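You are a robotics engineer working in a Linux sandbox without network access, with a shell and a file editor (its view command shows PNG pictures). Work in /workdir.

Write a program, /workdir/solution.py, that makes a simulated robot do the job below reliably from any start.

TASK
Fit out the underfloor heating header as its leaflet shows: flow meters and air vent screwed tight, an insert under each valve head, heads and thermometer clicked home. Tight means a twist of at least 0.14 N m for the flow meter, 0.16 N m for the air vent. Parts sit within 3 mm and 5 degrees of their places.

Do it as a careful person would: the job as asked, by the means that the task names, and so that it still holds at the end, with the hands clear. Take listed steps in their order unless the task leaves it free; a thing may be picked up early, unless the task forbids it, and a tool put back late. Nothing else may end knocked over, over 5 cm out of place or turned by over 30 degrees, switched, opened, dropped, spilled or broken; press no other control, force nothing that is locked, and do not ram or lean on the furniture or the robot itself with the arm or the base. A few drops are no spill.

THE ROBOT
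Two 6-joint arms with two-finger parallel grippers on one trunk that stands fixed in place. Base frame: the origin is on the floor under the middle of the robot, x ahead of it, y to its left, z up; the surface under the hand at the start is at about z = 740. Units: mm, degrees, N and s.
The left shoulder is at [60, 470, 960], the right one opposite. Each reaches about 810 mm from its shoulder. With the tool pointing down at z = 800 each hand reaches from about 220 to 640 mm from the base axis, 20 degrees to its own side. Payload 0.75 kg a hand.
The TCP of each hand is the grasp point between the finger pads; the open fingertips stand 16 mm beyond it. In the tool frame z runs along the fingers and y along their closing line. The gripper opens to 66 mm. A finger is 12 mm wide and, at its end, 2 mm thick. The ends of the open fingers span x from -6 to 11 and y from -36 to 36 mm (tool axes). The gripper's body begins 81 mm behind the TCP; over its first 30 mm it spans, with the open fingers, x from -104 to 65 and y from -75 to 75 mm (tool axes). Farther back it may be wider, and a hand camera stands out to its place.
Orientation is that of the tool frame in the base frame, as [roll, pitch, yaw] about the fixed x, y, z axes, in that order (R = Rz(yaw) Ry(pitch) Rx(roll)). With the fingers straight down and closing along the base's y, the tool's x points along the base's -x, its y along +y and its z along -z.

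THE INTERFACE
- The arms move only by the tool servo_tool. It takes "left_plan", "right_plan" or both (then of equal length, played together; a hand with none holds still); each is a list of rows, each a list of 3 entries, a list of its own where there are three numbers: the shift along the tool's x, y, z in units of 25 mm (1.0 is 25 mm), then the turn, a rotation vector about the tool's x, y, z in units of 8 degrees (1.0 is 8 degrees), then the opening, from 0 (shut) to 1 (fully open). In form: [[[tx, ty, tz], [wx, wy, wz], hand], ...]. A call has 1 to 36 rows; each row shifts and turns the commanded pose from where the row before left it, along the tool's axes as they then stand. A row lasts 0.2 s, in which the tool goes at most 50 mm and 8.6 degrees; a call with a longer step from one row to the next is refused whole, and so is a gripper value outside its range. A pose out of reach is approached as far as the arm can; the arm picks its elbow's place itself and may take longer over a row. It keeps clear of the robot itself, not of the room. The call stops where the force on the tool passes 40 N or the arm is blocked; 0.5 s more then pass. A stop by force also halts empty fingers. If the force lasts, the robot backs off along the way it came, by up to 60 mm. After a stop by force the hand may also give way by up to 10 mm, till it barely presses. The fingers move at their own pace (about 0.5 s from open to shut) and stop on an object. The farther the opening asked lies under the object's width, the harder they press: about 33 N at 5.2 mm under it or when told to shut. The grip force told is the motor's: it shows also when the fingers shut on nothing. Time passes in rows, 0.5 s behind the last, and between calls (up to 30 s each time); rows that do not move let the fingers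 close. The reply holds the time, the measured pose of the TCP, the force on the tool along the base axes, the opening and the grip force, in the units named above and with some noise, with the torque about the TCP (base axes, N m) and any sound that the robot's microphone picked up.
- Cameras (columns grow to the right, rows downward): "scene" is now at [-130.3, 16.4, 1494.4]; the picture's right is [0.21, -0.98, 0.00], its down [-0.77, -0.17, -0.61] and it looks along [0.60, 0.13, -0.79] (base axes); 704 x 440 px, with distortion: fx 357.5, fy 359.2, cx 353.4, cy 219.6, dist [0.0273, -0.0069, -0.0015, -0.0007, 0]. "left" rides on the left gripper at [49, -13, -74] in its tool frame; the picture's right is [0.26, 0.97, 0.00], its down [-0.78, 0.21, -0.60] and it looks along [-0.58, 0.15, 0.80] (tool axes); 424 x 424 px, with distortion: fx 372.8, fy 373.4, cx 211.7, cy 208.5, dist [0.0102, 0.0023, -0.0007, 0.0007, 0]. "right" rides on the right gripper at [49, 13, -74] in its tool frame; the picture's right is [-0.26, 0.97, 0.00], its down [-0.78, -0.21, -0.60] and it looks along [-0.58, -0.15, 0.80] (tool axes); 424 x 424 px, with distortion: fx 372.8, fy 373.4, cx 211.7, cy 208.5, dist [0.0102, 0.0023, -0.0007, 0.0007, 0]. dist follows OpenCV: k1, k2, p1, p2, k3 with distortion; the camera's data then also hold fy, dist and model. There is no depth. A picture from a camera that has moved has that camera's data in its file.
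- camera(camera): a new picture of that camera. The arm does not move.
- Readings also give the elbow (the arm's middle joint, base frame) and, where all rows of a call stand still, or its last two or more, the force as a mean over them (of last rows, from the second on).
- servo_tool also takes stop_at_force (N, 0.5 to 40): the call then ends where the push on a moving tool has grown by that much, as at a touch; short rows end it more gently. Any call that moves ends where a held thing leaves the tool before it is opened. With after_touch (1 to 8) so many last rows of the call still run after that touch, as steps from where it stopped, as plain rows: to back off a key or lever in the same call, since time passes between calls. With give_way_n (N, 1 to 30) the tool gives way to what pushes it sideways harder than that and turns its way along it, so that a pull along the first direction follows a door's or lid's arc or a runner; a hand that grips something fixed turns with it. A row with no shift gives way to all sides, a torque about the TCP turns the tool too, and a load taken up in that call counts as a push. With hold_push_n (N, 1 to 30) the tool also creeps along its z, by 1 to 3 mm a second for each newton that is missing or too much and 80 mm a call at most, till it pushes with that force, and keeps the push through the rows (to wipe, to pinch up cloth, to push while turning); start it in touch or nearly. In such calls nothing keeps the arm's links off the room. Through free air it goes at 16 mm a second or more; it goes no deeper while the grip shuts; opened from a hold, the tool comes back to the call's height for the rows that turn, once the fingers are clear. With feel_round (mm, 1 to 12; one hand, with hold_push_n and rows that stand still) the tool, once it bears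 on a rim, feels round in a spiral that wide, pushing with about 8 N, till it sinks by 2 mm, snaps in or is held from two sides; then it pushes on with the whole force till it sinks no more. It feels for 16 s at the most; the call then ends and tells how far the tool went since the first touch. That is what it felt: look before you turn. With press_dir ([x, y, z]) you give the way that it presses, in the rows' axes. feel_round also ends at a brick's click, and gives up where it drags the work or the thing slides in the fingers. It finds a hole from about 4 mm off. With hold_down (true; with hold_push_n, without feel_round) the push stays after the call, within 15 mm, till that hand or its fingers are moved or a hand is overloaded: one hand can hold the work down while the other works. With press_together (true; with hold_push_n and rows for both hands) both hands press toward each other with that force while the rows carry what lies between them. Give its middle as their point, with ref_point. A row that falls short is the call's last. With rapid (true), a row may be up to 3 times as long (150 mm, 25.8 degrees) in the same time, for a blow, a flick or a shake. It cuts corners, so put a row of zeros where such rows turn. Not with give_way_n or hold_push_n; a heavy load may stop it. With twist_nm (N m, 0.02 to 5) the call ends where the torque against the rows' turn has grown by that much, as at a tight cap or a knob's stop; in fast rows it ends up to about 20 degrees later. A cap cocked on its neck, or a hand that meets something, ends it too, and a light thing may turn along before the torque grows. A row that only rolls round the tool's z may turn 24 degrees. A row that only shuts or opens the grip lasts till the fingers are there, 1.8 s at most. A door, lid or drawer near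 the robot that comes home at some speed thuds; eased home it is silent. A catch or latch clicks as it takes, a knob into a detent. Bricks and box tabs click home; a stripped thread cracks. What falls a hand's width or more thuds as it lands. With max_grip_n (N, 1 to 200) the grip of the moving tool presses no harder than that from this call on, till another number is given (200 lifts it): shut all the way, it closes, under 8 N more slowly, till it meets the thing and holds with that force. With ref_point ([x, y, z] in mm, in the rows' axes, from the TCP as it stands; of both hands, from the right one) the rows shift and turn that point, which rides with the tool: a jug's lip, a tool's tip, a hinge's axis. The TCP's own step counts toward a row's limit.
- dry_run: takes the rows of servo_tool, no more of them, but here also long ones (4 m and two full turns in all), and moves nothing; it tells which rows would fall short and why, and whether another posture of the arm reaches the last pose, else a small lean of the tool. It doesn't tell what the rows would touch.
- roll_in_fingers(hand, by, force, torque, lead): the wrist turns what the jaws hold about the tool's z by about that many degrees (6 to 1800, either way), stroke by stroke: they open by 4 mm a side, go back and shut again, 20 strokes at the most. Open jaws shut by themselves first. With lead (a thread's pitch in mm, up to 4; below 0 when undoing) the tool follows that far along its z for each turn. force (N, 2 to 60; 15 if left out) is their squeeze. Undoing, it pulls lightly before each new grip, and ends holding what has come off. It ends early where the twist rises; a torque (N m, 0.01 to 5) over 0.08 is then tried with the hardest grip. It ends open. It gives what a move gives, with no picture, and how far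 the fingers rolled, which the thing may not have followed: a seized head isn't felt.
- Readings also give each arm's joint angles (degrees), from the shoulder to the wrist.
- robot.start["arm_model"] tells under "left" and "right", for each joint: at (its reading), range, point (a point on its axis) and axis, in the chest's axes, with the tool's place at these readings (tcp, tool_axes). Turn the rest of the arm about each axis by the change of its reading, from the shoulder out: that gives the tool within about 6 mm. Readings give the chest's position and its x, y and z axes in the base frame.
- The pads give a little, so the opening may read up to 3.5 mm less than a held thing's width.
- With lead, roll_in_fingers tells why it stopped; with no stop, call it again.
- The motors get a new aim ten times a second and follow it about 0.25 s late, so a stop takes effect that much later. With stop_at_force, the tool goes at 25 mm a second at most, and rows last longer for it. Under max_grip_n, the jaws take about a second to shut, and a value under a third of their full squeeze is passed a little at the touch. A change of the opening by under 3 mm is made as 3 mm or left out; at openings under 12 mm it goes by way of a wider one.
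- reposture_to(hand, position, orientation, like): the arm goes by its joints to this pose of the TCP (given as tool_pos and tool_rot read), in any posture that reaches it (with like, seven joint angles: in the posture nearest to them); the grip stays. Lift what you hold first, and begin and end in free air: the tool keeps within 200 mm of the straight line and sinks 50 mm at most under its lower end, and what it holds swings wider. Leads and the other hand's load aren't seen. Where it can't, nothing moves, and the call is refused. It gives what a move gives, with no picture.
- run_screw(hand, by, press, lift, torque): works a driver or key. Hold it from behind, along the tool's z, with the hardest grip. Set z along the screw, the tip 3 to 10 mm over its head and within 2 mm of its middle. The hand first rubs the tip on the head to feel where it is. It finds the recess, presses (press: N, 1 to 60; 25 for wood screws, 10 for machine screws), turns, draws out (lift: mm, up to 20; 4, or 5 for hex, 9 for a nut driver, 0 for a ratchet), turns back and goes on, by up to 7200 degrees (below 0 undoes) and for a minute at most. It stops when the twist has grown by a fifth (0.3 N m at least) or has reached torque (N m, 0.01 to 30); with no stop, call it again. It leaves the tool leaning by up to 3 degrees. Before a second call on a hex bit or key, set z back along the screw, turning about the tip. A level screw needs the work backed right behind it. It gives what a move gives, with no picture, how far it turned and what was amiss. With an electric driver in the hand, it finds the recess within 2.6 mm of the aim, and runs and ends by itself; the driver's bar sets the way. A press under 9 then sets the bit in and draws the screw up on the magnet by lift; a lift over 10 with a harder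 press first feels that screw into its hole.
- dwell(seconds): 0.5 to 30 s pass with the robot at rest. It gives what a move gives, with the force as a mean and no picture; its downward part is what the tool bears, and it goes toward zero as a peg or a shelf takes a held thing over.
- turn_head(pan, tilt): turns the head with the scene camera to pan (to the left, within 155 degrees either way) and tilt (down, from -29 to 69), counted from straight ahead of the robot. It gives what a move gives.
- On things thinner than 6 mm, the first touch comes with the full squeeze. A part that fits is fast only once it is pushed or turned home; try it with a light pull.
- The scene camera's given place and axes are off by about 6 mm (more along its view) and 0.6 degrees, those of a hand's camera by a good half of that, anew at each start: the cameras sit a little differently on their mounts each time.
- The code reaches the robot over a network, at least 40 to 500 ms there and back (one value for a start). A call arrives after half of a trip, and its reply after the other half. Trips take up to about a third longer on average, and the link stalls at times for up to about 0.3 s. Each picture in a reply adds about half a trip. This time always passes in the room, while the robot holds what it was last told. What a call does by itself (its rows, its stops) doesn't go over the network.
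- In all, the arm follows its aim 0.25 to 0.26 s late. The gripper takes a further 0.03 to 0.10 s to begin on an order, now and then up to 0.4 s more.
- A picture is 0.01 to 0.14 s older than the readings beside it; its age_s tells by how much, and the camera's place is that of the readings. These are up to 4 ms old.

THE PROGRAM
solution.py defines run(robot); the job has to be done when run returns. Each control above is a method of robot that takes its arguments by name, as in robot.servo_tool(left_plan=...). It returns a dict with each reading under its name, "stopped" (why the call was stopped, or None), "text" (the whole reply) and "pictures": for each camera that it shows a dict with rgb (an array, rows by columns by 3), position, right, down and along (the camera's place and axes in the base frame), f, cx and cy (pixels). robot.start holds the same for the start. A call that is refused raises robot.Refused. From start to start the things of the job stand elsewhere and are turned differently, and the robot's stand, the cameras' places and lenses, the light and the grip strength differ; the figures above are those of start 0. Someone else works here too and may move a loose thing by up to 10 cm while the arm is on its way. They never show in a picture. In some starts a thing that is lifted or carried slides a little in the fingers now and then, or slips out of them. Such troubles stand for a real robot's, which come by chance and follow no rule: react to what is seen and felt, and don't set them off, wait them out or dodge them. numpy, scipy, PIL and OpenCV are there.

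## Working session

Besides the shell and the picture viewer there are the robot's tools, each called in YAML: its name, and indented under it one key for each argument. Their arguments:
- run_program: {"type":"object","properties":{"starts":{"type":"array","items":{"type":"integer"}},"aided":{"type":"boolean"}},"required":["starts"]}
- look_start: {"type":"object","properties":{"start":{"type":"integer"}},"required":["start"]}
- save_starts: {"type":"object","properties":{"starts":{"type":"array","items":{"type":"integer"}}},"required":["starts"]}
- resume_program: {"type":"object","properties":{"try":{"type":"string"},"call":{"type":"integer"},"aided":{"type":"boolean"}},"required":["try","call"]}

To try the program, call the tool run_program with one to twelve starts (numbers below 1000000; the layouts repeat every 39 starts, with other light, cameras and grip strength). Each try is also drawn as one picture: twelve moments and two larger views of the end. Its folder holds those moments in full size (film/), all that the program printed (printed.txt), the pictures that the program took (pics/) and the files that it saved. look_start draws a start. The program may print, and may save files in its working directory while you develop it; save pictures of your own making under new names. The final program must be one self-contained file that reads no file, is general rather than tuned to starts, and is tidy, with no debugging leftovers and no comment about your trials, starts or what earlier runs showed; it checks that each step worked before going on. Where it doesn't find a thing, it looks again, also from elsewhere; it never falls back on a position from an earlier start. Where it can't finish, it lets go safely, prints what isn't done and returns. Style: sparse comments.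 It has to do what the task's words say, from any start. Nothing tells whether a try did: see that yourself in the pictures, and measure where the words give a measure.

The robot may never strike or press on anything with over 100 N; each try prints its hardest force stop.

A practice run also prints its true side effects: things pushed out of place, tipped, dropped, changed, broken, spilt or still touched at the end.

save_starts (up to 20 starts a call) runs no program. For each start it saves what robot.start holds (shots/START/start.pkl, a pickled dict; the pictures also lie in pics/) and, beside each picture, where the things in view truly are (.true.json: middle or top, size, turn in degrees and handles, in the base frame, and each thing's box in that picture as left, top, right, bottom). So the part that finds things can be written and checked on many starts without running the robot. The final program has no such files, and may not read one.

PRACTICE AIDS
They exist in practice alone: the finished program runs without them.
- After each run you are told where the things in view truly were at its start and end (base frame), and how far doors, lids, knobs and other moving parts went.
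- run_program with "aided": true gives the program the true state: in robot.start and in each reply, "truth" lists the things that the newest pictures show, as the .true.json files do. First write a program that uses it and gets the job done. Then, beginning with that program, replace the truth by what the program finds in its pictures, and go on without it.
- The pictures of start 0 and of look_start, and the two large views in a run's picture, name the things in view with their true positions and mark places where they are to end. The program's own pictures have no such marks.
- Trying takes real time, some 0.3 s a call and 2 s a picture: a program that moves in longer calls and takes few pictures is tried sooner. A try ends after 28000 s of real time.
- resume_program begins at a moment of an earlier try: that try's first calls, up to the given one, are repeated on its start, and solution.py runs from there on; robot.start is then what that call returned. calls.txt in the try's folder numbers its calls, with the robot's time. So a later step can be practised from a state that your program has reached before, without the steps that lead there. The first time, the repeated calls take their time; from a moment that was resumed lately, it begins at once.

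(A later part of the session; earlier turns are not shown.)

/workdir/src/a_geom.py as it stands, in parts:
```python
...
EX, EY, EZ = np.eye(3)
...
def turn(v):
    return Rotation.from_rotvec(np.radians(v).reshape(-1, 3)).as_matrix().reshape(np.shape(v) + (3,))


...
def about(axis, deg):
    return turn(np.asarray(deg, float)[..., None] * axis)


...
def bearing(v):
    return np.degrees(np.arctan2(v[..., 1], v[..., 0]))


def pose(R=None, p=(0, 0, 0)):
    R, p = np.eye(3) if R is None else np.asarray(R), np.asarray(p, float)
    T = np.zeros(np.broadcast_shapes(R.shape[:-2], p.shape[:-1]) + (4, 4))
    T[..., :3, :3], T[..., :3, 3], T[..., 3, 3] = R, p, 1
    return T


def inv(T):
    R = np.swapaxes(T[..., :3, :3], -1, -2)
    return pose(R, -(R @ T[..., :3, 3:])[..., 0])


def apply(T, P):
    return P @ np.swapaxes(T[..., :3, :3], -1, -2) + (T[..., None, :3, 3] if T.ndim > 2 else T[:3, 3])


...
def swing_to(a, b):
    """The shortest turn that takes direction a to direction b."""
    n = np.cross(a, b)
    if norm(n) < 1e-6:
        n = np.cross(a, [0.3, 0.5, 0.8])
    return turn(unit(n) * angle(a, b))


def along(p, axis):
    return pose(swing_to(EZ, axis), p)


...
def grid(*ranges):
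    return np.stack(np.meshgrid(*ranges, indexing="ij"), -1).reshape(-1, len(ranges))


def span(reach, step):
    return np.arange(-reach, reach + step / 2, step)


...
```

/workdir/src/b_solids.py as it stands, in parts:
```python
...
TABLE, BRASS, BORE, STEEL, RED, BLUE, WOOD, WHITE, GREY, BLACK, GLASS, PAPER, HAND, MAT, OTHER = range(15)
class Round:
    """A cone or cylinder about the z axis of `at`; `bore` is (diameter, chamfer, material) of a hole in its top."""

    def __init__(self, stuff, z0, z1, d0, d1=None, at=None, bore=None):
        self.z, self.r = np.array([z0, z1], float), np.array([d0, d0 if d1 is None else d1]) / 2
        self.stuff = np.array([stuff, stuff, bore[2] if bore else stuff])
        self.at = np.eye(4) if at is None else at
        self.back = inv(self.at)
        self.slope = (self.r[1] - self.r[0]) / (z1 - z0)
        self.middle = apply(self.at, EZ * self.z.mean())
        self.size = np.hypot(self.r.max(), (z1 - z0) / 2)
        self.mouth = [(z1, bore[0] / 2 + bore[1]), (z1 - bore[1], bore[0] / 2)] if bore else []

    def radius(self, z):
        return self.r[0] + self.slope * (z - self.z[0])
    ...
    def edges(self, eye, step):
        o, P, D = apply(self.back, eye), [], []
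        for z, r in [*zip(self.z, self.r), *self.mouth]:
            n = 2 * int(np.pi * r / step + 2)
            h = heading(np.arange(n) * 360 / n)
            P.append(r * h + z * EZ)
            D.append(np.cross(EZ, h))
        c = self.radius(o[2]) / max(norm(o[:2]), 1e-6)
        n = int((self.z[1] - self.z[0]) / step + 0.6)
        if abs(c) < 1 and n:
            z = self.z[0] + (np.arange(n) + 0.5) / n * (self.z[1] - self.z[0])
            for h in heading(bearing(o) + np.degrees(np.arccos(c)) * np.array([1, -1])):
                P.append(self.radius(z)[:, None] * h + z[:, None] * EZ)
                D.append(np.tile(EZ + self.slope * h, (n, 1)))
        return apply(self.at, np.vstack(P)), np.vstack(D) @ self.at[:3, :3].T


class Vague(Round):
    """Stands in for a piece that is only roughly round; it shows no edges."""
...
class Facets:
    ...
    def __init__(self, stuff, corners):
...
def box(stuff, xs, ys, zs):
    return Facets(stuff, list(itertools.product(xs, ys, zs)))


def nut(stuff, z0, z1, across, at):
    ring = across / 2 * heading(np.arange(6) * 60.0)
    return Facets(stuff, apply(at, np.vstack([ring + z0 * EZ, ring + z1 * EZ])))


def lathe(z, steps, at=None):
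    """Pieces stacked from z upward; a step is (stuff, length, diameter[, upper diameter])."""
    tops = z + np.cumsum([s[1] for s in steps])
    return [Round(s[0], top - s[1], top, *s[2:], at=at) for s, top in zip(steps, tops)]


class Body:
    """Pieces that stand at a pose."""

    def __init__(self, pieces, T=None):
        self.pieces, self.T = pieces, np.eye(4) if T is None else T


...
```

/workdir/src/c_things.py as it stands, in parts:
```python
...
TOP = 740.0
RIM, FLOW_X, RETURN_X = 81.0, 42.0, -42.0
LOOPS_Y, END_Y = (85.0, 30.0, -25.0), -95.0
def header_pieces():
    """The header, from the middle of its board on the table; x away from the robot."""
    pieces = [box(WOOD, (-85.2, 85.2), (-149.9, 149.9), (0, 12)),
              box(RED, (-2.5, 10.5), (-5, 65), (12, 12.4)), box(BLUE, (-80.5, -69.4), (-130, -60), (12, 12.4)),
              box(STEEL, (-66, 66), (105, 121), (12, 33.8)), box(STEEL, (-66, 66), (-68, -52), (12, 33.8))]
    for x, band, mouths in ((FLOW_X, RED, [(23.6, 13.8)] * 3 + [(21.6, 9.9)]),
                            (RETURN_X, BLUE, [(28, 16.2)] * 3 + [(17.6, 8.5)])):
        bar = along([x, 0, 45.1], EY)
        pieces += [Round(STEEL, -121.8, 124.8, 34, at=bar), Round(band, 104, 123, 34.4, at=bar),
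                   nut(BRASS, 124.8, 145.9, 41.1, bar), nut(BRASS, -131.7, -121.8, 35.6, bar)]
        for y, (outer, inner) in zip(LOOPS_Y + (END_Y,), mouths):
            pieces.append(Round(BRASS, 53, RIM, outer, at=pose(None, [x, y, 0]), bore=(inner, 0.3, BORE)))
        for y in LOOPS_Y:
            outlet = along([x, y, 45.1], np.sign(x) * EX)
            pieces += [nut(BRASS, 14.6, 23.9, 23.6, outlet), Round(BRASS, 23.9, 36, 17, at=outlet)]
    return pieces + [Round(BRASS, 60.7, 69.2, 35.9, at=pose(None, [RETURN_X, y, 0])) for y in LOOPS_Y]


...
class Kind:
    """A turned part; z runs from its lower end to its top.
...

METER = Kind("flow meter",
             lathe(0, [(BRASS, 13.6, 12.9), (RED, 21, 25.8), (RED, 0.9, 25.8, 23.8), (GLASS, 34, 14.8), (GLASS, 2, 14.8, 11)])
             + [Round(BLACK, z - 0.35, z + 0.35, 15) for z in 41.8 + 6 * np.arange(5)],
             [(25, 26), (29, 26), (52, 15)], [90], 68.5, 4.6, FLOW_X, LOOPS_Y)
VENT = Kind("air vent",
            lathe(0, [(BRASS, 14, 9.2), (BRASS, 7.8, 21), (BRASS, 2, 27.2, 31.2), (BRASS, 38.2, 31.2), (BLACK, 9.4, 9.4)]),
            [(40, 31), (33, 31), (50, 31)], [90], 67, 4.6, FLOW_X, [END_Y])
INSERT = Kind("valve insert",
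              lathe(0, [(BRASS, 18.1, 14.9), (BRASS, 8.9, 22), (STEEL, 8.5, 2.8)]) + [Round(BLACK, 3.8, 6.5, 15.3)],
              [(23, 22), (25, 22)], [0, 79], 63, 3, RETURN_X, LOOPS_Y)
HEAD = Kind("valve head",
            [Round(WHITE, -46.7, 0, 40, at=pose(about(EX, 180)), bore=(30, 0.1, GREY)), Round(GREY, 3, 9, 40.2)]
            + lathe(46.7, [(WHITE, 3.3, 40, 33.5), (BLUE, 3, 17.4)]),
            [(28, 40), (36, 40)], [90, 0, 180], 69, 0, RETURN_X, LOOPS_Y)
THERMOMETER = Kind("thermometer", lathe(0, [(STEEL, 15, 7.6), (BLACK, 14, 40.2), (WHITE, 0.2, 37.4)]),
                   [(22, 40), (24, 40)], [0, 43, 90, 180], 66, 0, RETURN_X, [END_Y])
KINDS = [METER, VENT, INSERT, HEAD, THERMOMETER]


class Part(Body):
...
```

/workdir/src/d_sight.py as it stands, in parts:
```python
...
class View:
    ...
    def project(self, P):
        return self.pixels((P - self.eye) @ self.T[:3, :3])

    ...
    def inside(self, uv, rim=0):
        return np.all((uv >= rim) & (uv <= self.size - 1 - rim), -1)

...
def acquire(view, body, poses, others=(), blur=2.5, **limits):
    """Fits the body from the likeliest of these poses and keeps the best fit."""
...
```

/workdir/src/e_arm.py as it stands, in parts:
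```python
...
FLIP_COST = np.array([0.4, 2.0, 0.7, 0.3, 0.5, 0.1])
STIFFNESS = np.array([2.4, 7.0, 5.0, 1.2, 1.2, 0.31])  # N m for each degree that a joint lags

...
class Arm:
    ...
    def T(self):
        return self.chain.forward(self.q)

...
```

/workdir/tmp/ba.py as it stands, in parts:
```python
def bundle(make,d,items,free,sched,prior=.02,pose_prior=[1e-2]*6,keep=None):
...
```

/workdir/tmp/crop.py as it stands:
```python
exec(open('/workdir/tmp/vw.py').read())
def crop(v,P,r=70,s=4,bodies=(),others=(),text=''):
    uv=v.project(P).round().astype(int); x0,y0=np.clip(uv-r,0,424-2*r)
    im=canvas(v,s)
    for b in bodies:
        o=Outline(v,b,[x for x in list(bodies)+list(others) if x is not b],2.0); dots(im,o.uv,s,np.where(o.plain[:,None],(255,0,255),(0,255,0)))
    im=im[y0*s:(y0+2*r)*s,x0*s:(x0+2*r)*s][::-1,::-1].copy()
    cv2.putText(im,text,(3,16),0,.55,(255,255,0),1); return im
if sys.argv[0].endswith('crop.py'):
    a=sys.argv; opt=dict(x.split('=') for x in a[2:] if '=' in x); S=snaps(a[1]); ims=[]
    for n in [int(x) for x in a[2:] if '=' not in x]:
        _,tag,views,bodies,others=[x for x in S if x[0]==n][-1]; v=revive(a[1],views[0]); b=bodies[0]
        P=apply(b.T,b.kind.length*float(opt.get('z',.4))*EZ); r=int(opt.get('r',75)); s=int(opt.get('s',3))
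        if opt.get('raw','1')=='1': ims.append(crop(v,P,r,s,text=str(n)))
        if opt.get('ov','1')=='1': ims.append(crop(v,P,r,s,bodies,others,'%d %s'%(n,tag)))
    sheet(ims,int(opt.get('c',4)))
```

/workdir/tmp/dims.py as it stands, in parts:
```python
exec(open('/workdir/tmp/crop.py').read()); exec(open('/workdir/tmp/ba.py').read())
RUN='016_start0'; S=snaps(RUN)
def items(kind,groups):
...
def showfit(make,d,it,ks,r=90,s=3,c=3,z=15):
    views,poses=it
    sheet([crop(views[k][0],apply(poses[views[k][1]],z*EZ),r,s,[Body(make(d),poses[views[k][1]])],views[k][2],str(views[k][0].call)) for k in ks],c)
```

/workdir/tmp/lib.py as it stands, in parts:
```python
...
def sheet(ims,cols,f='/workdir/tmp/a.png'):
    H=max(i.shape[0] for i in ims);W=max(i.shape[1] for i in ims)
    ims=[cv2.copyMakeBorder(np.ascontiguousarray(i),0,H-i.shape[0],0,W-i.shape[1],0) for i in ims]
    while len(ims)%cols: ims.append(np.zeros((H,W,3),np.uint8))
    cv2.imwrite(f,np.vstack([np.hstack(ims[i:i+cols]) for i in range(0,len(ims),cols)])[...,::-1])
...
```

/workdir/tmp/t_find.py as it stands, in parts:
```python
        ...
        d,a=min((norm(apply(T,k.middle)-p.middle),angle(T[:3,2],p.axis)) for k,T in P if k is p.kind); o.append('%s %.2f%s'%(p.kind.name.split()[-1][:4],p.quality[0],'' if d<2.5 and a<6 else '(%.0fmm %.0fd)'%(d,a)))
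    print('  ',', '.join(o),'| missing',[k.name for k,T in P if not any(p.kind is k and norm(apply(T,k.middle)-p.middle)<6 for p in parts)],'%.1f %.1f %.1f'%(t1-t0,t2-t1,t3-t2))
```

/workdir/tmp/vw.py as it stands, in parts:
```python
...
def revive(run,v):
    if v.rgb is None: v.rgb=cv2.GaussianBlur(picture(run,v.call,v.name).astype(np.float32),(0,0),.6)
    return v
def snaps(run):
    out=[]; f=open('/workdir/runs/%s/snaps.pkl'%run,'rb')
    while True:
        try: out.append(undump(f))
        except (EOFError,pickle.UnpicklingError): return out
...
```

View /workdir/tmp/a.png

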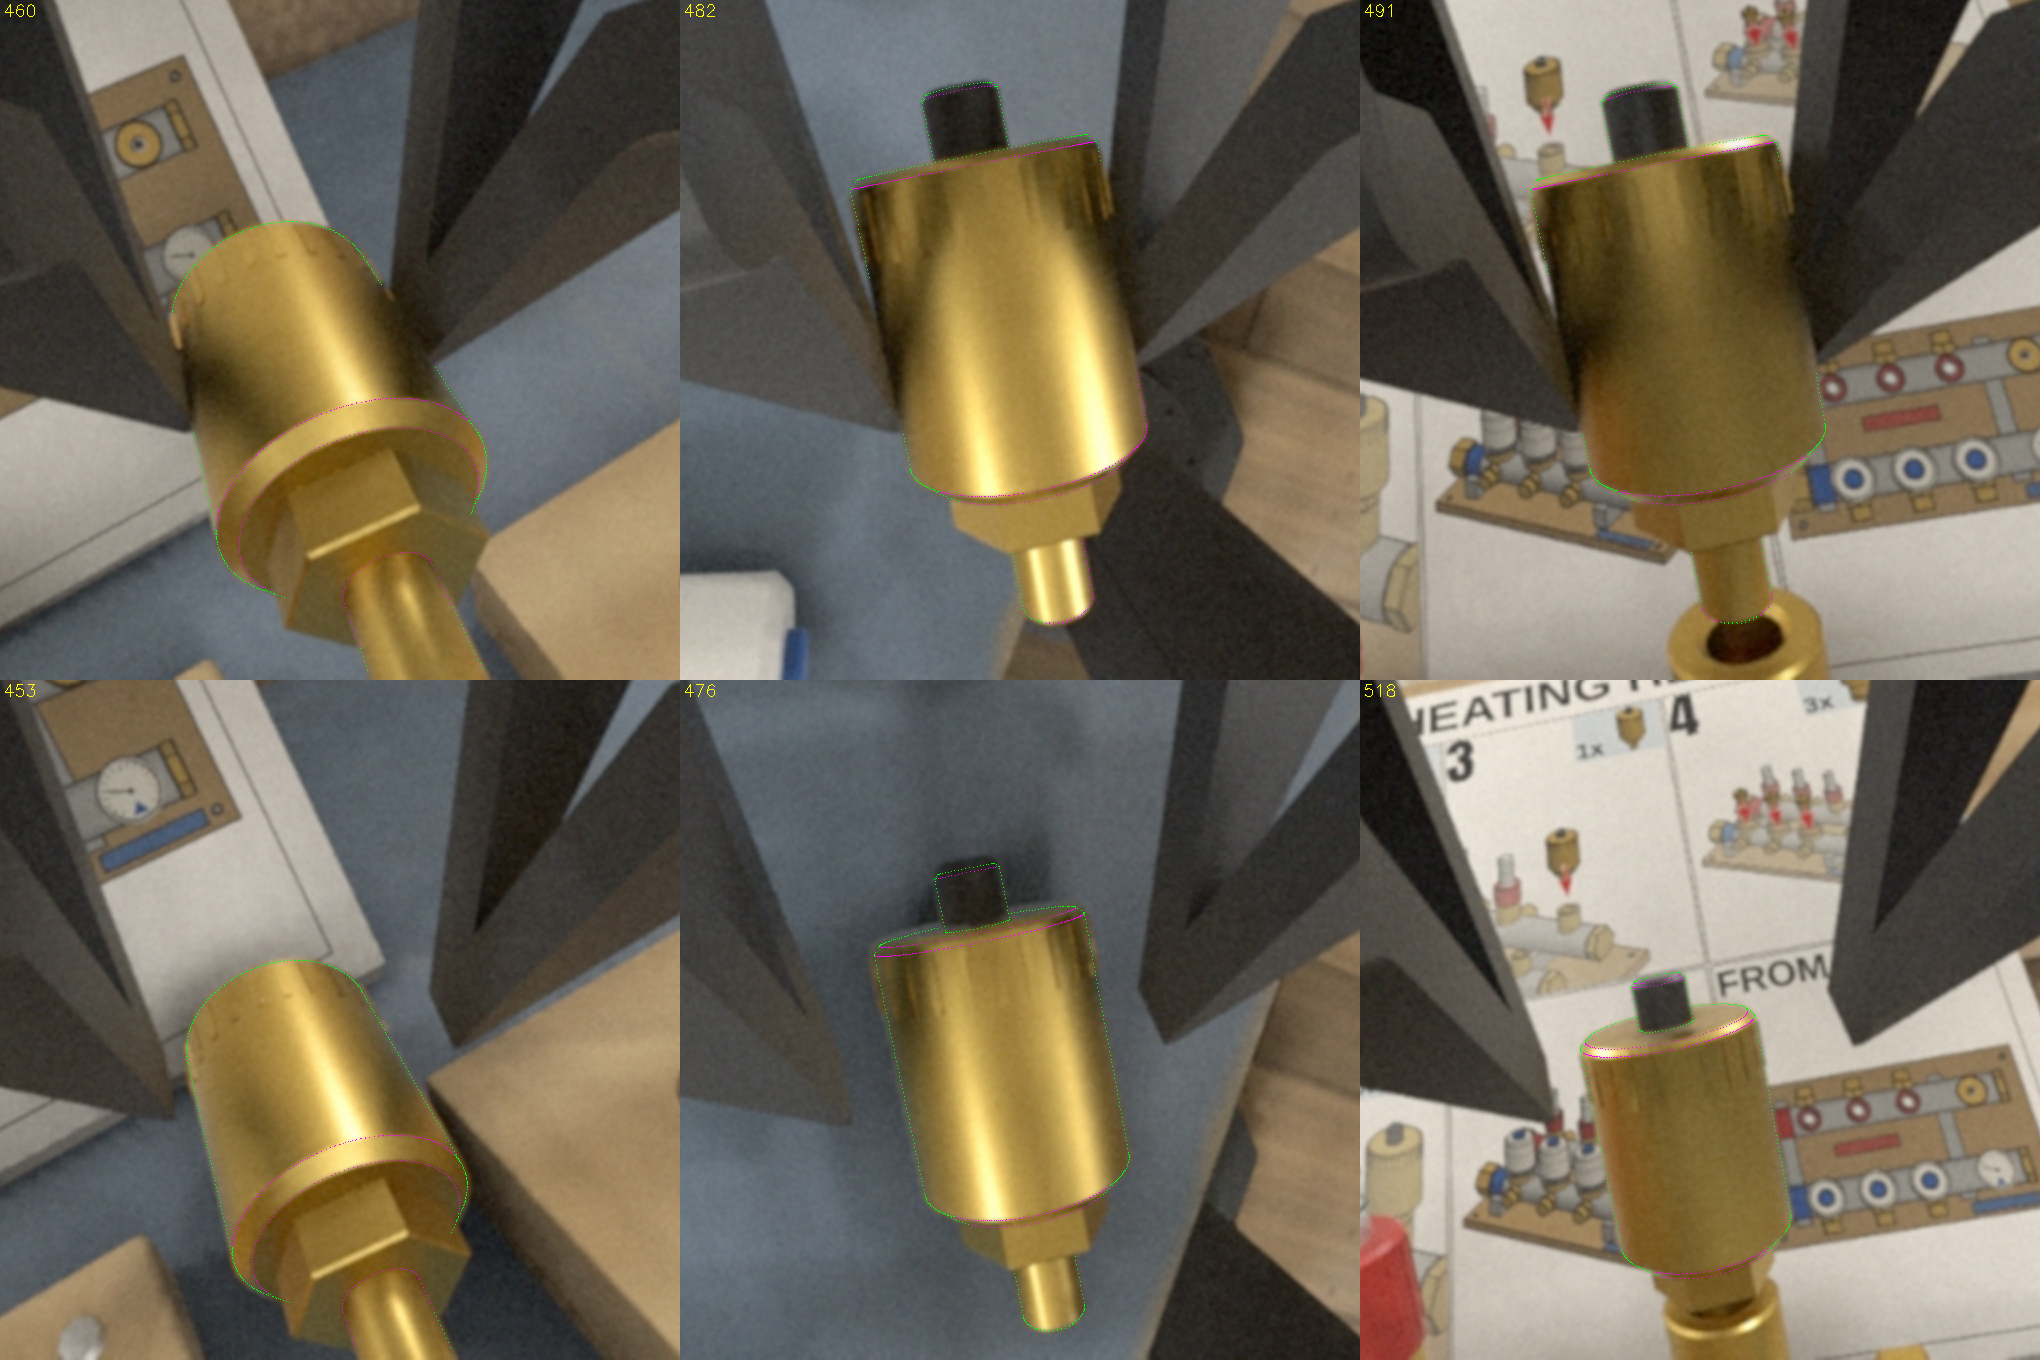

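```bash
cd /workdir && export OMP_NUM_THREADS=1 OPENBLAS_NUM_THREADS=1 && cat >> tmp/dims.py <<'E'
def meter(d):
    g=type('G',(),d)
    return lathe(0,[(BRASS,g.c0,g.ds-2*g.c0,g.ds),(BRASS,g.h1-g.c0,g.ds),(RED,g.c1,g.dc-2*g.c1,g.dc),(RED,g.h2-g.h1-g.c1-g.c2,g.dc),(RED,g.c2,g.dc,g.dc-2*g.c2),(GLASS,g.L-g.h2-g.c3,g.dp),(GLASS,g.c3,g.dp,g.dp-2*g.c3)])+[Round(BLACK,z-g.t,z+g.t,g.dp+.2) for z in g.r0+g.dr*np.arange(5)]
def head(d):
    g=type('G',(),d)
    return [Round(WHITE,-g.h1,0,g.dc,at=pose(about(EX,180)),bore=(g.di,.1,GREY)),Round(GREY,g.b0,g.b1,g.dc+.2)]+lathe(g.h1,[(WHITE,g.c2,g.dc,g.dt),(BLUE,g.L-g.h1-g.c2-g.c3,g.dp),(BLUE,g.c3,g.dp,g.dp-2*g.c3)])
E
cat > tmp/d3.py <<'E'
exec(open('/workdir/tmp/dims.py').read())
it=items(METER,[[80,82,84,86,89],[202,204,206,208,211],[336,338,340,342,345],[74],[196],[330],[99],[188],[323],[445]])
d=dict(c0=.8,ds=13.1,h1=14,c1=.8,dc=26,h2=36,c2=.8,L=72,dp=15,c3=2,t=.35,r0=42,dr=6)
d=bundle(meter,d,it,set(),[(6,3,100),(4,2,100)])
d=bundle(meter,d,it,set(d)-{'dr','c1','c2'},[(4,2,100),(3,1.5,100),(3,1.2,100),(3,1,100)])
showfit(meter,d,it,[0,4,15,18],r=190,s=2,z=30,c=2)
for v,pi,_ in it[0][::5]+it[0][-6:]:
    h=inv(v.cover[0].T)@it[1][pi]; print(v.call,apply(h,25*EZ),h[:3,2],bearing(-h[[2,0],2]),it[1][pi][:3,2],it[1][pi][:3,3])
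it=items(HEAD,[[812,816,818,820,823],[832,834,837],[846,848,851],[806]])
d=dict(h1=47,dc=40,di=30,b0=3,b1=9,c2=3,dt=34,L=54,dp=18,c3=1)
d=bundle(head,d,it,set(),[(6,3,100),(4,2,100)])
d=bundle(head,d,it,set(d)-{'dc','c3','di'},[(4,2,100),(3,1.5,100),(3,1.2,100),(3,1,100)])
for v,pi,_ in it[0][::5]+it[0][-2:]:
    h=inv(v.cover[0].T)@it[1][pi]; print(v.call,apply(h,25*EZ),h[:3,2],bearing(-h[[2,0],2]),it[1][pi][:3,2],it[1][pi][:3,3])
E
python3 tmp/d3.py
```

```text
score 0.421; score 0.356; 

score 0.458; score 0.419; score 0.385; score 0.357; 
c0=1.14, ds=13.39, h1=13.90, dc=25.94, h2=35.88, L=72.03, dp=14.98, c3=2.03, t=0.35, r0=42.30
80 [ 1.86 -0.07  5.89] [-0.73 -0.   -0.68] 47.118524116066446 [-0.02 -1.    0.01] [368.69 457.79 812.59]
202 [ 2.82 -0.07  6.4 ] [-0.88  0.   -0.47] 61.95222329393634 [ 0.78 -0.62  0.  ] [341.25 351.48 812.93]
336 [ 2.44 -0.05  9.38] [-0.83 -0.   -0.56] 56.11935376995471 [ 0.97 -0.23 -0.01] [330.12 229.44 813.26]
74 [ 2.28 -0.61 23.35] [-0.74  0.01 -0.68] 47.38162395949216 [-0.02 -1.   -0.  ] [367.79 457.47 752.52]
323 [ 3.46 -1.6  51.46] [-0.69  0.   -0.73] 43.49852256996216 [ 0.01 -0.    1.  ] [551.18  99.69 807.27]
196 [ 2.71 -0.97 23.52] [-0.88  0.   -0.48] 61.30050788934042 [ 0.78 -0.62  0.  ] [342.44 350.83 752.4 ]
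330 [ 1.61 -0.95 25.67] [-0.83 -0.   -0.56] 55.6206732949659 [ 0.97 -0.23  0.  ] [330.57 229.28 752.37]
99 [ 2.01 -0.06 51.81] [-0.72  0.   -0.7 ] 45.74986883471518 [-0. -0.  1.] [551.25  44.82 811.91]
188 [ 1.98 -0.52 51.08] [-0.68 -0.   -0.73] 43.040296153862506 [ 0. -0.  1.] [551.19  44.64 807.48]
323 [ 3.46 -1.6  51.46] [-0.69  0.   -0.73] 43.49852256996216 [ 0.01 -0.    1.  ] [551.18  99.69 807.27]
445 [ 0.51 -1.02 50.19] [-0.64 -0.01 -0.77] 39.755957229139376 [ 0. -0.  1.] [551.12 154.73 807.31]
score 0.423; score 0.367; 

score 0.433; score 0.404; score 0.374; score 0.347; 
h1=46.57, b0=2.76, b1=8.80, c2=3.12, dt=33.23(?0.3), L=53.53, dp=17.37
812 [10.89  0.2  11.5 ] [-0.86  0.01 -0.51] 59.45131421111987 [-0.13 -0.99  0.01] [ 465.97 -106.    821.4 ]
832 [10.68  0.19 11.9 ] [-0.83  0.01 -0.56] 56.063332758858365 [-0.02 -0.05  1.  ] [466.62 156.21 840.94]
851 [10.46  0.21 12.2 ] [-0.81  0.01 -0.59] 53.62963246019076 [-0.   -0.02  1.  ] [466.43 152.61 836.38]
851 [10.46  0.21 12.2 ] [-0.81  0.01 -0.59] 53.62963246019076 [-0.   -0.02  1.  ] [466.43 152.61 836.38]
806 [10.26 -0.66 28.71] [-0.85 -0.   -0.52] 58.50286689083817 [-0.14 -0.99  0.02] [ 467.34 -107.87  759.99]
```

```bash
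cd /workdir && export OMP_NUM_THREADS=1 OPENBLAS_NUM_THREADS=1 && cat > tmp/d4.py <<'E'
exec(open('/workdir/tmp/dims.py').read())
def hdr(d):
    g=type('G',(),d)
    pieces = [box(WOOD, (-85.2, 85.2), (-149.9, 149.9), (0, 12)),
              box(RED, (-2.5, 10.5), (-5, 65), (12, 12.4)), box(BLUE, (-80.5, -69.4), (-130, -60), (12, 12.4)),
              box(STEEL, (-66, 66), (105, 121), (12, 33.8)), box(STEEL, (-66, 66), (-68, -52), (12, 33.8))]
    for x, band, mouths in ((FLOW_X, RED, [(g.o1,g.i1,g.c1,g.z1)] * 3 + [(g.o2,g.i2,g.c2,g.z2)]),
                            (RETURN_X, BLUE, [(g.o3,g.i3,g.c3,g.z3)] * 3 + [(g.o4,g.i4,g.c4,g.z4)])):
        bar = along([x, 0, g.zb], EY)
        pieces += [Round(STEEL, -121.8, 124.8, g.db, at=bar), Round(band, 104, 123, g.db+.4, at=bar),
                   nut(BRASS, 124.8, 145.9, 41.1, bar), nut(BRASS, -131.7, -121.8, 35.6, bar)]
        for y, (outer, inner,c,z) in zip(LOOPS_Y + (END_Y,), mouths):
            pieces.append(Round(BRASS, 53, z-g.co, outer, at=pose(None, [x, y, 0]),bore=(inner+2*(c-g.co),c-g.co,BORE)))
            pieces[-1].mouth=[(z-c,inner/2+1e-3),(z-c,inner/2)]
            pieces.append(Round(BRASS, z-g.co, z, outer,outer-2*g.co, at=pose(None, [x, y, 0]), bore=(inner, c, BORE)))
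        for y in LOOPS_Y:
            outlet = along([x, y, g.zb], np.sign(x) * EX)
            pieces += [nut(BRASS, 14.6, 23.9, 23.6, outlet), Round(BRASS, 23.9, 36, 17, at=outlet)]
    return pieces + [Round(BRASS, g.r0, g.r1, g.dr, at=pose(None, [RETURN_X, y, 0])) for y in LOOPS_Y]
views,poses=[],[]
ov=[x for x in S if x[1]=='over']
for n,tag,vs,bodies,others in ov:
    if n in (84,86,89,206,208,211,340,342,345,486,488,491,682,684,742,744,747,780,782,785):
        poses.append(bodies[1].T.copy()); views.append((revive(RUN,vs[0]),len(poses)-1,[bodies[0]]+list(others)))
for n,tag,vs,bodies,others in S:
    if tag=='measure' and n in (99,188,323,518,662,760):
        poses.append(bodies[1].T.copy()); views.append((revive(RUN,vs[0]),len(poses)-1,[bodies[0]]+list(others)))
    if tag=='update' and len(vs)>3:
        for v in vs:
            if v.inside(v.project(others[0].T[:3,3]),0):
                poses.append(others[0].T.copy()); views.append((revive(RUN,v),len(poses)-1,list(bodies)+list(others[1:])))
print(len(views))
d=dict(o1=24,i1=14,c1=1.2,z1=81,o2=22,i2=10.2,c2=1.2,z2=81,o3=28,i3=16.2,c3=1.2,z3=81,o4=18,i4=8.6,c4=1.2,z4=81,co=1,zb=45,db=34,r0=60.7,r1=69.2,dr=36)
it=views,poses
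d=bundle(hdr,d,it,set(),[(4,2,100)],pose_prior=[1,1,1,30,30,30])
d=bundle(hdr,d,it,set(d)-{'co'},[(3,1.5,100),(3,1.2,100),(3,1,100)],pose_prior=[1,1,1,30,30,30])
print(np.mean([p[:3,3] for p in poses],0))
ims=[]
for k,P in ((0,(42,-25)),(2,(42,-25)),(9,(42,-95)),(17,(-42,85)),(14,(-42,-25)),(len(views)-1,(-42,-25))):
    v,pi,oth=views[k]; ims.append(crop(v,apply(poses[pi],np.r_[P,76]),70,4,[Body(hdr(d),poses[pi])],oth,str(v.call)))
sheet(ims,3)
E
python3 tmp/d4.py
```

```text
30
score 0.28; 

score 0.317; score 0.289; score 0.266; 
o1=23.61, i1=14.48, c1=1.44, z1=81.96, o2=21.70, i2=10.71, c2=1.38, z2=81.89, o3=28.00, i3=16.65, c3=1.44, z3=81.68, o4=17.93, i4=9.00, c4=1.22, z4=81.63, zb=44.80, db=33.85, r0=59.72, r1=69.83, dr=35.80
[509.15  69.85 739.77]
```

View /workdir/tmp/a.png

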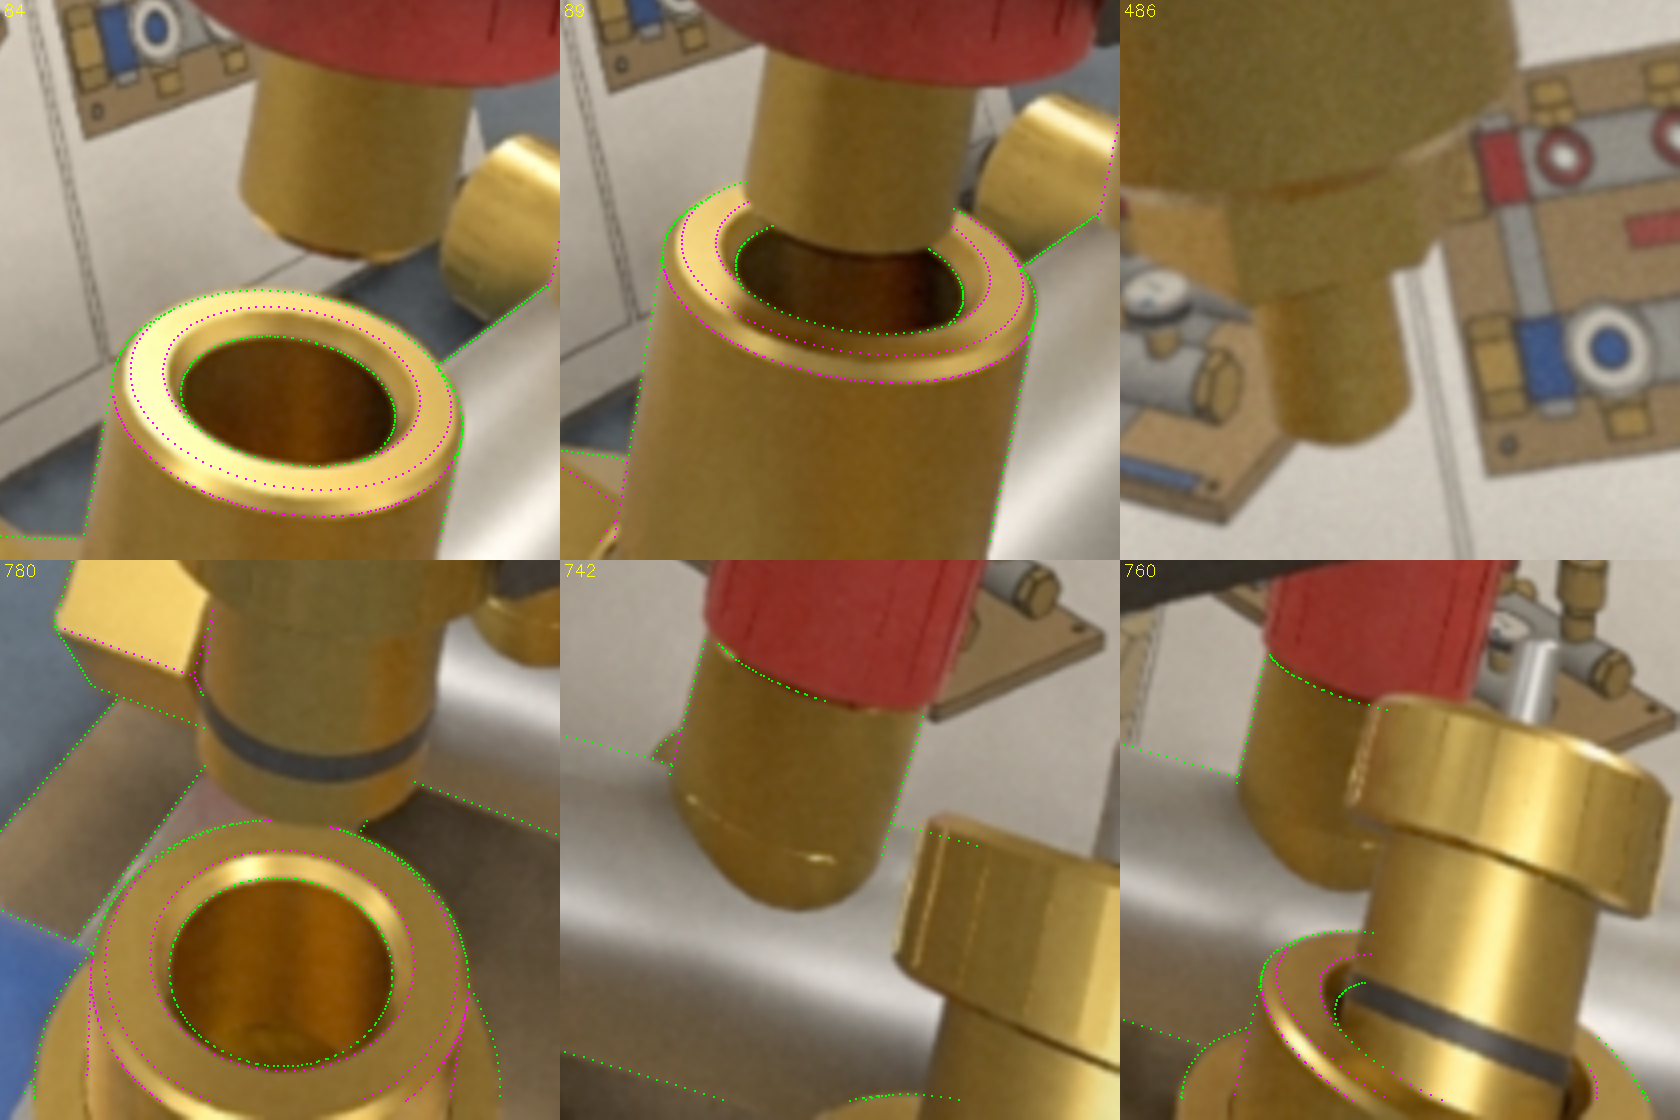

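```bash
cd /workdir && export OMP_NUM_THREADS=1 OPENBLAS_NUM_THREADS=1 && python3 - <<'E'
s=open('src/b_solids.py').read()
s=s.replace('''    def __init__(self, stuff, z0, z1, d0, d1=None, at=None, bore=None):
        self.z, self.r = np.array([z0, z1], float), np.array([d0, d0 if d1 is None else d1]) / 2
''','''    def __init__(self, stuff, z0, z1, d0, d1=None, at=None, bore=None, rims=(0, 1)):
        self.z, self.r = np.array([z0, z1], float), np.array([d0, d0 if d1 is None else d1]) / 2
''')
s=s.replace('''        self.mouth = [(z1, bore[0] / 2 + bore[1]), (z1 - bore[1], bore[0] / 2)] if bore else []
''','''        self.mouth = [(z1, bore[0] / 2 + bore[1]), (z1 - bore[1], bore[0] / 2)] if bore else []
        self.rings = [(self.z[k], self.r[k]) for k in rims] + self.mouth
''')
s=s.replace("for z, r in [*zip(self.z, self.r), *self.mouth]:","for z, r in self.rings:")
a=s.index('def lathe'); b=s.index('class Body')
s=s[:a]+'''def rod(stuff, z0, z1, d, low=0.0, high=0.0, at=None, bore=None):
    """The pieces of a cylinder whose ends are bevelled by `low` and `high`."""
    pieces = [Round(stuff, z0 + low, z1 - high, d, at=at)]
    if low:
        pieces.append(Round(stuff, z0, z0 + low, d - 2 * low, d, at, rims=[0]))
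    if high:
        pieces.append(Round(stuff, z1 - high, z1, d, d - 2 * high, at, bore, rims=[1]))
    return pieces


'''+s[b:]
open('src/b_solids.py','w').write(s)
s=open('src/c_things.py').read()
s=s.replace("RIM, FLOW_X, RETURN_X = 81.0,","RIM, FLOW_X, RETURN_X = 82.0,")
s=s.replace("[(23.6, 13.8)] * 3 + [(21.6, 9.9)]","[(23.8, 14.8)] * 3 + [(21.8, 11.1)]").replace("[(28, 16.2)] * 3 + [(17.6, 8.5)]","[(28.1, 17)] * 3 + [(18, 9.3)]")
s=s.replace("pieces.append(Round(BRASS, 53, RIM, outer, at=pose(None, [x, y, 0]), bore=(inner, 0.3, BORE)))","pieces += rod(BRASS, 53, RIM, outer, 0, 1.2, pose(None, [x, y, 0]), (inner, 1.18, BORE))")
s=s.replace("45.1]","45]").replace("Round(BRASS, 60.7, 69.2, 35.9,","Round(BRASS, 60.3, 69.8, 35.9,")
a=s.index('METER = Kind'); b=s.index('KINDS = ')
s=s[:a]+'''METER = Kind("flow meter",
             rod(BRASS, 0, 14, 13.4, 1.15) + rod(RED, 14, 36, 26, 0.8, 0.8) + rod(GLASS, 36, 72, 15, 0, 2)
             + [Round(BLACK, z - 0.35, z + 0.35, 15.2) for z in 42.3 + 6 * np.arange(5)],
             [(25, 26), (29, 26), (52, 15)], [90], 68, 4.6, FLOW_X, LOOPS_Y)
VENT = Kind("air vent",
            rod(BRASS, 0, 14, 9.7, 0.7) + [Vague(BRASS, 14, 22, 21)] + rod(BRASS, 22, 62.3, 31.9, 2, 1)
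            + rod(BLACK, 62.3, 71, 9.9, 0, 0.6),
            [(40, 32), (33, 32), (50, 32)], [90], 68, 4.6, FLOW_X, [END_Y])
INSERT = Kind("valve insert",
              rod(BRASS, 0, 18, 15.6, 1.15) + [Round(BLACK, 5, 7.1, 15.75)] + rod(BRASS, 18, 28, 22, 0.8, 0.8)
              + rod(STEEL, 28, 35.8, 3.5),
              [(23, 22), (25, 22)], [0, 80], 64, 0, RETURN_X, LOOPS_Y)
HEAD = Kind("valve head",
            [Round(WHITE, -46.8, -0.2, 40, at=pose(about(EX, 180)), bore=(30, 0.1, GREY)), Round(GREY, 3, 9, 40.2),
             Round(WHITE, 46.8, 50, 40, 33.4, rims=[1])] + rod(BLUE, 50, 53.8, 17.5, 0, 1),
            [(28, 40), (36, 40)], [90, 0, 180], 70, 0, RETURN_X, LOOPS_Y)
THERMOMETER = Kind("thermometer", rod(STEEL, 0, 15.5, 8) + rod(BLACK, 15.5, 29.5, 40.2) + rod(WHITE, 29.5, 29.7, 37.4),
                   [(22, 40), (24, 40)], [0, 43, 90, 180], 66, 0, RETURN_X, [END_Y])
'''+s[b:]
open('src/c_things.py','w').write(s)
s=open('src/e_arm.py').read()
s=s.replace("STIFFNESS = np.array([2.4, 7.0, 5.0, 1.2, 1.2, 0.31])","STIFFNESS = np.array([3.0, 6.5, 7.5, 1.3, 2.4, 0.31])")
open('src/e_arm.py','w').write(s)
E
cat > tmp/t_hand.py <<'E'
exec(open('/workdir/tmp/crop.py').read())
RUN=sys.argv[1]; S=snaps(RUN); prev=None
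for n,tag,vs,bodies,others in S:
    if tag!='hand': continue
    v=revive(RUN,vs[0]); part=bodies[0]; T=v.cover[0].T
    held=inv(T)@part.T; axis=held[:3,2]
    held=pose(swing_to(axis, axis * [1, 0, 1]) @ held[:3, :3], held[:3, 3] * [1, 0, 1]); axis=held[:3,2]
    pivot=T@pose(np.c_[np.cross(EY, axis), EY, axis]); part.T=T@held
    slides = grid(span(6, 1), [0], span(11, 1), [0], span(18, 3), [0])
    poses = pivot @ pose(turn(slides[:, 3:]), slides[:, :3]) @ inv(pivot) @ T @ held
    t=time.time()
    a,H=acquire(v,part,poses,others,spread=(3,.5,3,1,6,.01),pivot=pivot)
    h=inv(T)@part.T
    print(n,part.kind.name,'%.2f'%a,h[:3,3],'%.1f %.1f'%(bearing(-h[[2,0],2]),np.degrees(h[1,2])),'%.2fs'%(time.time()-t))
E
python3 tmp/t_hand.py 016_start0
```

```text
80 flow meter 0.75 [20.27 -0.01 22.84] 47.2 -0.2 0.40s
82 flow meter 0.70 [20.21 -0.03 22.88] 47.1 -0.1 0.35s
84 flow meter 0.71 [20.24 -0.04 22.85] 47.2 -0.1 0.35s
86 flow meter 0.70 [20.23 -0.03 22.86] 47.2 -0.1 0.35s
89 flow meter 0.71 [20.24 -0.04 22.85] 47.2 -0.1 0.35s
202 flow meter 0.73 [24.87 -0.08 18.28] 61.7 0.0 0.36s
204 flow meter 0.73 [24.96 -0.1  18.13] 61.8 0.1 0.33s
206 flow meter 0.71 [24.89 -0.19 18.21] 61.7 0.1 0.35s
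208 flow meter 0.71 [24.93 -0.1  18.16] 61.8 0.0 0.34s
211 flow meter 0.72 [24.89 -0.16 18.21] 61.7 0.1 0.35s
219 flow meter 0.70 [25.48 -0.12 16.55] 65.0 -0.0 0.34s
221 flow meter 0.70 [25.48 -0.17 16.56] 65.0 0.0 0.34s
224 flow meter 0.70 [25.44 -0.14 16.61] 64.9 0.0 0.34s
336 flow meter 0.74 [23.21  0.08 23.36] 56.0 -0.3 0.37s
338 flow meter 0.73 [23.24  0.06 23.33] 56.0 -0.3 0.34s
340 flow meter 0.73 [23.2  -0.02 23.37] 56.0 -0.2 0.34s
342 flow meter 0.74 [23.22 -0.02 23.34] 56.0 -0.2 0.36s
345 flow meter 0.72 [23.26 -0.02 23.3 ] 56.1 -0.2 0.34s
460 air vent 0.57 [49.52  0.17 -3.18] 109.6 -0.1 0.19s
463 air vent 0.67 [49.55  0.1  -3.16] 109.5 0.0 0.17s
482 air vent 0.58 [31.64  0.01 31.96] 47.3 -0.0 0.18s
484 air vent 0.59 [31.41  0.08 32.1 ] 47.0 0.0 0.21s
486 air vent 0.52 [31.52  0.05 32.12] 47.3 -0.0 0.22s
488 air vent 0.56 [31.47  0.09 32.16] 47.3 -0.1 0.21s
491 air vent 0.53 [31.47  0.12 32.16] 47.2 -0.1 0.21s
500 air vent 0.54 [32.53 -0.17 30.86] 49.9 0.3 0.21s
502 air vent 0.53 [32.49 -0.12 30.87] 49.8 0.3 0.21s
505 air vent 0.53 [32.51 -0.14 30.84] 49.8 0.3 0.21s
678 valve insert 0.50 [18.3  -0.49 17.59] 48.0 1.1 0.24s
680 valve insert 0.57 [18.37 -0.58 17.73] 48.7 1.4 0.24s
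682 valve insert 0.55 [18.45 -0.61 17.48] 48.7 1.2 0.25s
684 valve insert 0.55 [18.33 -0.59 17.68] 48.4 1.2 0.23s
687 valve insert 0.52 [18.35 -0.57 17.68] 48.5 1.2 0.25s
695 valve insert 0.55 [17.34 -0.29 17.82] 42.5 0.5 0.25s
697 valve insert 0.54 [17.38 -0.29 17.72] 42.6 0.4 0.24s
700 valve insert 0.54 [17.35 -0.25 17.81] 42.5 0.5 0.25s
708 valve insert 0.50 [16.81 -0.79 16.74] 40.2 1.6 0.25s
710 valve insert 0.52 [16.67 -0.78 16.88] 39.7 2.2 0.24s
713 valve insert 0.50 [16.62 -0.7  16.91] 39.6 1.9 0.24s
738 valve insert 0.64 [17.96 -0.01 18.28] 48.5 0.2 0.17s
740 valve insert 0.64 [18.03 -0.05 18.23] 48.7 0.3 0.24s
742 valve insert 0.59 [18.01 -0.06 18.31] 48.8 0.4 0.24s
744 valve insert 0.60 [17.98 -0.03 18.34] 48.7 0.3 0.23s
747 valve insert 0.59 [17.99 -0.01 18.26] 48.6 0.2 0.24s
773 valve insert 0.51 [16.14  0.05 30.23] 30.1 -0.2 0.21s
776 valve insert 0.44 [16.22 -0.22 29.94] 30.0 -0.0 0.24s
780 valve insert 0.51 [16.18 -0.06 30.19] 30.0 0.1 0.22s
782 valve insert 0.50 [16.19 -0.03 30.27] 30.1 0.1 0.22s
785 valve insert 0.53 [16.2  -0.09 30.26] 30.1 0.2 0.22s
812 valve head 0.68 [32.66  0.04 24.4 ] 59.6 0.3 0.27s
816 valve head 0.68 [32.65 -0.02 24.5 ] 59.6 0.4 0.22s
818 valve head 0.64 [32.63 -0.02 24.49] 59.5 0.4 0.25s
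820 valve head 0.71 [32.62 -0.02 24.49] 59.5 0.4 0.25s
823 valve head 0.71 [32.64 -0.02 24.49] 59.6 0.4 0.27s
832 valve head 0.66 [31.65 -0.06 26.12] 56.3 0.4 0.24s
834 valve head 0.66 [31.63 -0.03 26.08] 56.2 0.4 0.26s
837 valve head 0.69 [31.62 -0.01 26.06] 56.1 0.4 0.26s
846 valve head 0.68 [30.76 -0.03 27.25] 53.6 0.4 0.27s
848 valve head 0.70 [30.77 -0.02 27.25] 53.7 0.4 0.28s
851 valve head 0.68 [30.77 -0.03 27.26] 53.7 0.4 0.27s
860 valve head 0.68 [31.52 -0.   26.11] 56.0 0.4 0.25s
862 valve head 0.67 [31.5   0.01 26.13] 56.0 0.3 0.25s
865 valve head 0.67 [31.49  0.03 26.09] 55.9 0.3 0.26s
872 valve head 0.65 [30.99  0.03 26.96] 54.5 0.3 0.24s
874 valve head 0.68 [30.94  0.04 26.94] 54.3 0.3 0.26s
877 valve head 0.67 [30.97  0.04 26.94] 54.4 0.3 0.27s
883 valve head 0.69 [31.29  0.11 26.24] 55.4 0.2 0.25s
885 valve head 0.67 [31.31  0.14 26.19] 55.4 0.1 0.25s
888 valve head 0.61 [31.49  0.19 26.47] 56.1 -0.1 0.23s
896 valve head 0.56 [33.94 -0.13 17.32] 58.1 0.2 0.20s
898 valve head 0.00 [34.3  -0.   24.23] 65.5 -0.0 0.06s
```

```bash
cd /workdir && export OMP_NUM_THREADS=1 OPENBLAS_NUM_THREADS=1 && cat tmp/t_find.py tmp/gt.py; tail -22 runs/016_start0/log.txt | cut -c1-160; python3 tmp/crop.py 016_start0 896 898 r=200 s=1
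```

```text
exec(open('/workdir/tmp/lib.py').read())
def spots_on(H,bodies):
    P=apply(H,grid(np.arange(-240,270,4.),span(480,4.),[0]))
    for b in bodies:
        top=b.pieces[0].corners[:,2].max(); P[gaps(P+(top-1)*EZ,[Body(b.pieces[:1],b.T)],5)<0,2]=b.T[2,3]+top
    return P
for s in map(int,sys.argv[2:]):
    V,things,H,_,_=survey_data(s); P,blocks,M=gt(s); V=[v for t,v in V if t in sys.argv[1].split(',')]
    world=[Body(HEADER,H),Body(LEAFLET,H),Body(BENCH,H)]; t0=time.time()
    proofs=[Evidence(v,world) for v in V]; t1=time.time(); B=find_blocks(proofs,H,world); t2=time.time()
    print(s,'blocks',[min(norm(b.T[:3,3]-g.T[:3,3]) for g in blocks).round(1) for b in B])
    parts=find_parts({k:len(k.places)+1 for k in KINDS},proofs,spots_on(H,B+world[:1]),world+B); t3=time.time(); o=[]
    for p in parts:
        d,a=min((norm(apply(T,k.middle)-p.middle),angle(T[:3,2],p.axis)) for k,T in P if k is p.kind); o.append('%s %.2f%s'%(p.kind.name.split()[-1][:4],p.quality[0],'' if d<2.5 and a<6 else '(%.0fmm %.0fd)'%(d,a)))
    print('  ',', '.join(o),'| missing',[k.name for k,T in P if not any(p.kind is k and norm(apply(T,k.middle)-p.middle)<6 for p in parts)],'%.1f %.1f %.1f'%(t1-t0,t2-t1,t3-t2))
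exec(open('/workdir/tmp/lib.py').read())
S=[0,1,2,3,8,9,14,15,24,25,29,36]; out={}
for s in S[int(sys.argv[1])::2]:
    V,things,H,_,_=survey_data(s); V=[v for t,v in V if t!='scene']
    true=np.array([round((H[0,3]-7)/50)*50+7,round((H[1,3]-20)/50)*50+20,740]); M=H@inv(pose(None,true))
    world=[Body(HEADER,H),Body(LEAFLET,H),Body(BENCH,H)]; blocks=[]; parts=[]; seen=[]
    for t in things:
        c=np.array(t['centre'])
        if any(norm(c-x)<4 for x in seen): continue
        seen.append(c)
        if t['name']=='drilled block':
            a,b,h=t['size']; blocks.append((t['size'],M@pose(about(EZ,t['yaw']+90),[c[0],c[1],740]))); world.append(Body([box(WOOD,(-b/2,b/2),(-a/2,a/2),(0,h))],blocks[-1][1]))
        for k,kind in enumerate(KINDS):
            if kind.name==t['name']: parts.append([k,t,c])
    res=[]
    for k,t,c in parts:
        kind=KINDS[k]; c=apply(M,c); vs=[v for v in V if v.inside(v.project(c),10) and norm(v.eye-c)<450]; best=(0,None)
        for yaw in ([0] if t['tilt']<10 else range(0,360,30)):
            a=about(EZ,yaw)@about(EY,t['tilt'])@EZ; b=Body(kind.pieces,along(c-a*kind.length/2,a))
            ag=fit(b,vs[-3:],world,(2,2,2,8,8,.01),((8,5),(5,3),(3,1.5)),along(c,a))[0]
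            if ag>=best[0]: best=(ag,b.T)
        b.T=best[1]; ag=fit(b,vs,world,(2,2,2,5,5,.01),((5,3),(3,1.5)),b.T@pose(None,EZ*kind.length/2))[0]
        res.append((k,b.T,t)); print(s,kind.name[:8],len(vs),'%.2f'%ag,apply(b.T,EZ*kind.length/2)-c,'tilt %.0f/%d'%(angle(b.T[:3,2],EZ),t['tilt']),'yaw %.0f/%d'%(bearing(b.T[:3,2]),t['yaw']))
    pickle.dump((res,blocks,M),open(f'tmp/gt{s}.pkl','wb'))
    body(undump(open('/workdir/runs/%s/state/%d.pkl'%(cfg['try'],cfg['call']),'rb'),robot) if resumed else Job(robot),resumed)
    ~~~~^^^^^^^^^^^^^^^^^^^^^^^^^^^^^^^^^^^^^^^^^^^^^^^^^^^^^^^^^^^^^^^^^^^^^^^^^^^^^^^^^^^^^^^^^^^^^^^^^^^^^^^^^^^^^^^^^^^^^^
  File "solution.py", line 1953, in body
    job.work()
    ~~~~~~~~^^
  File "solution.py", line 1887, in work
    self.recover()
    ~~~~~~~~~~~~^^
  File "solution.py", line 1867, in recover
    self.lay_down()
    ~~~~~~~~~~~~~^^
  File "solution.py", line 1794, in lay_down
    carry.lay_down(self.onward)
    ~~~~~~~~~~~~~~^^^^^^^^^^^^^
  File "solution.py", line 1651, in lay_down
    self.sense()
    ~~~~~~~~~~^^
  File "solution.py", line 1619, in sense
    raise Trouble("the %s is not made out in the hand" % self.kind.name)
<run_path>.Trouble: the valve head is not made out in the hand

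905 END t 2128.30 cpu 98.12
```

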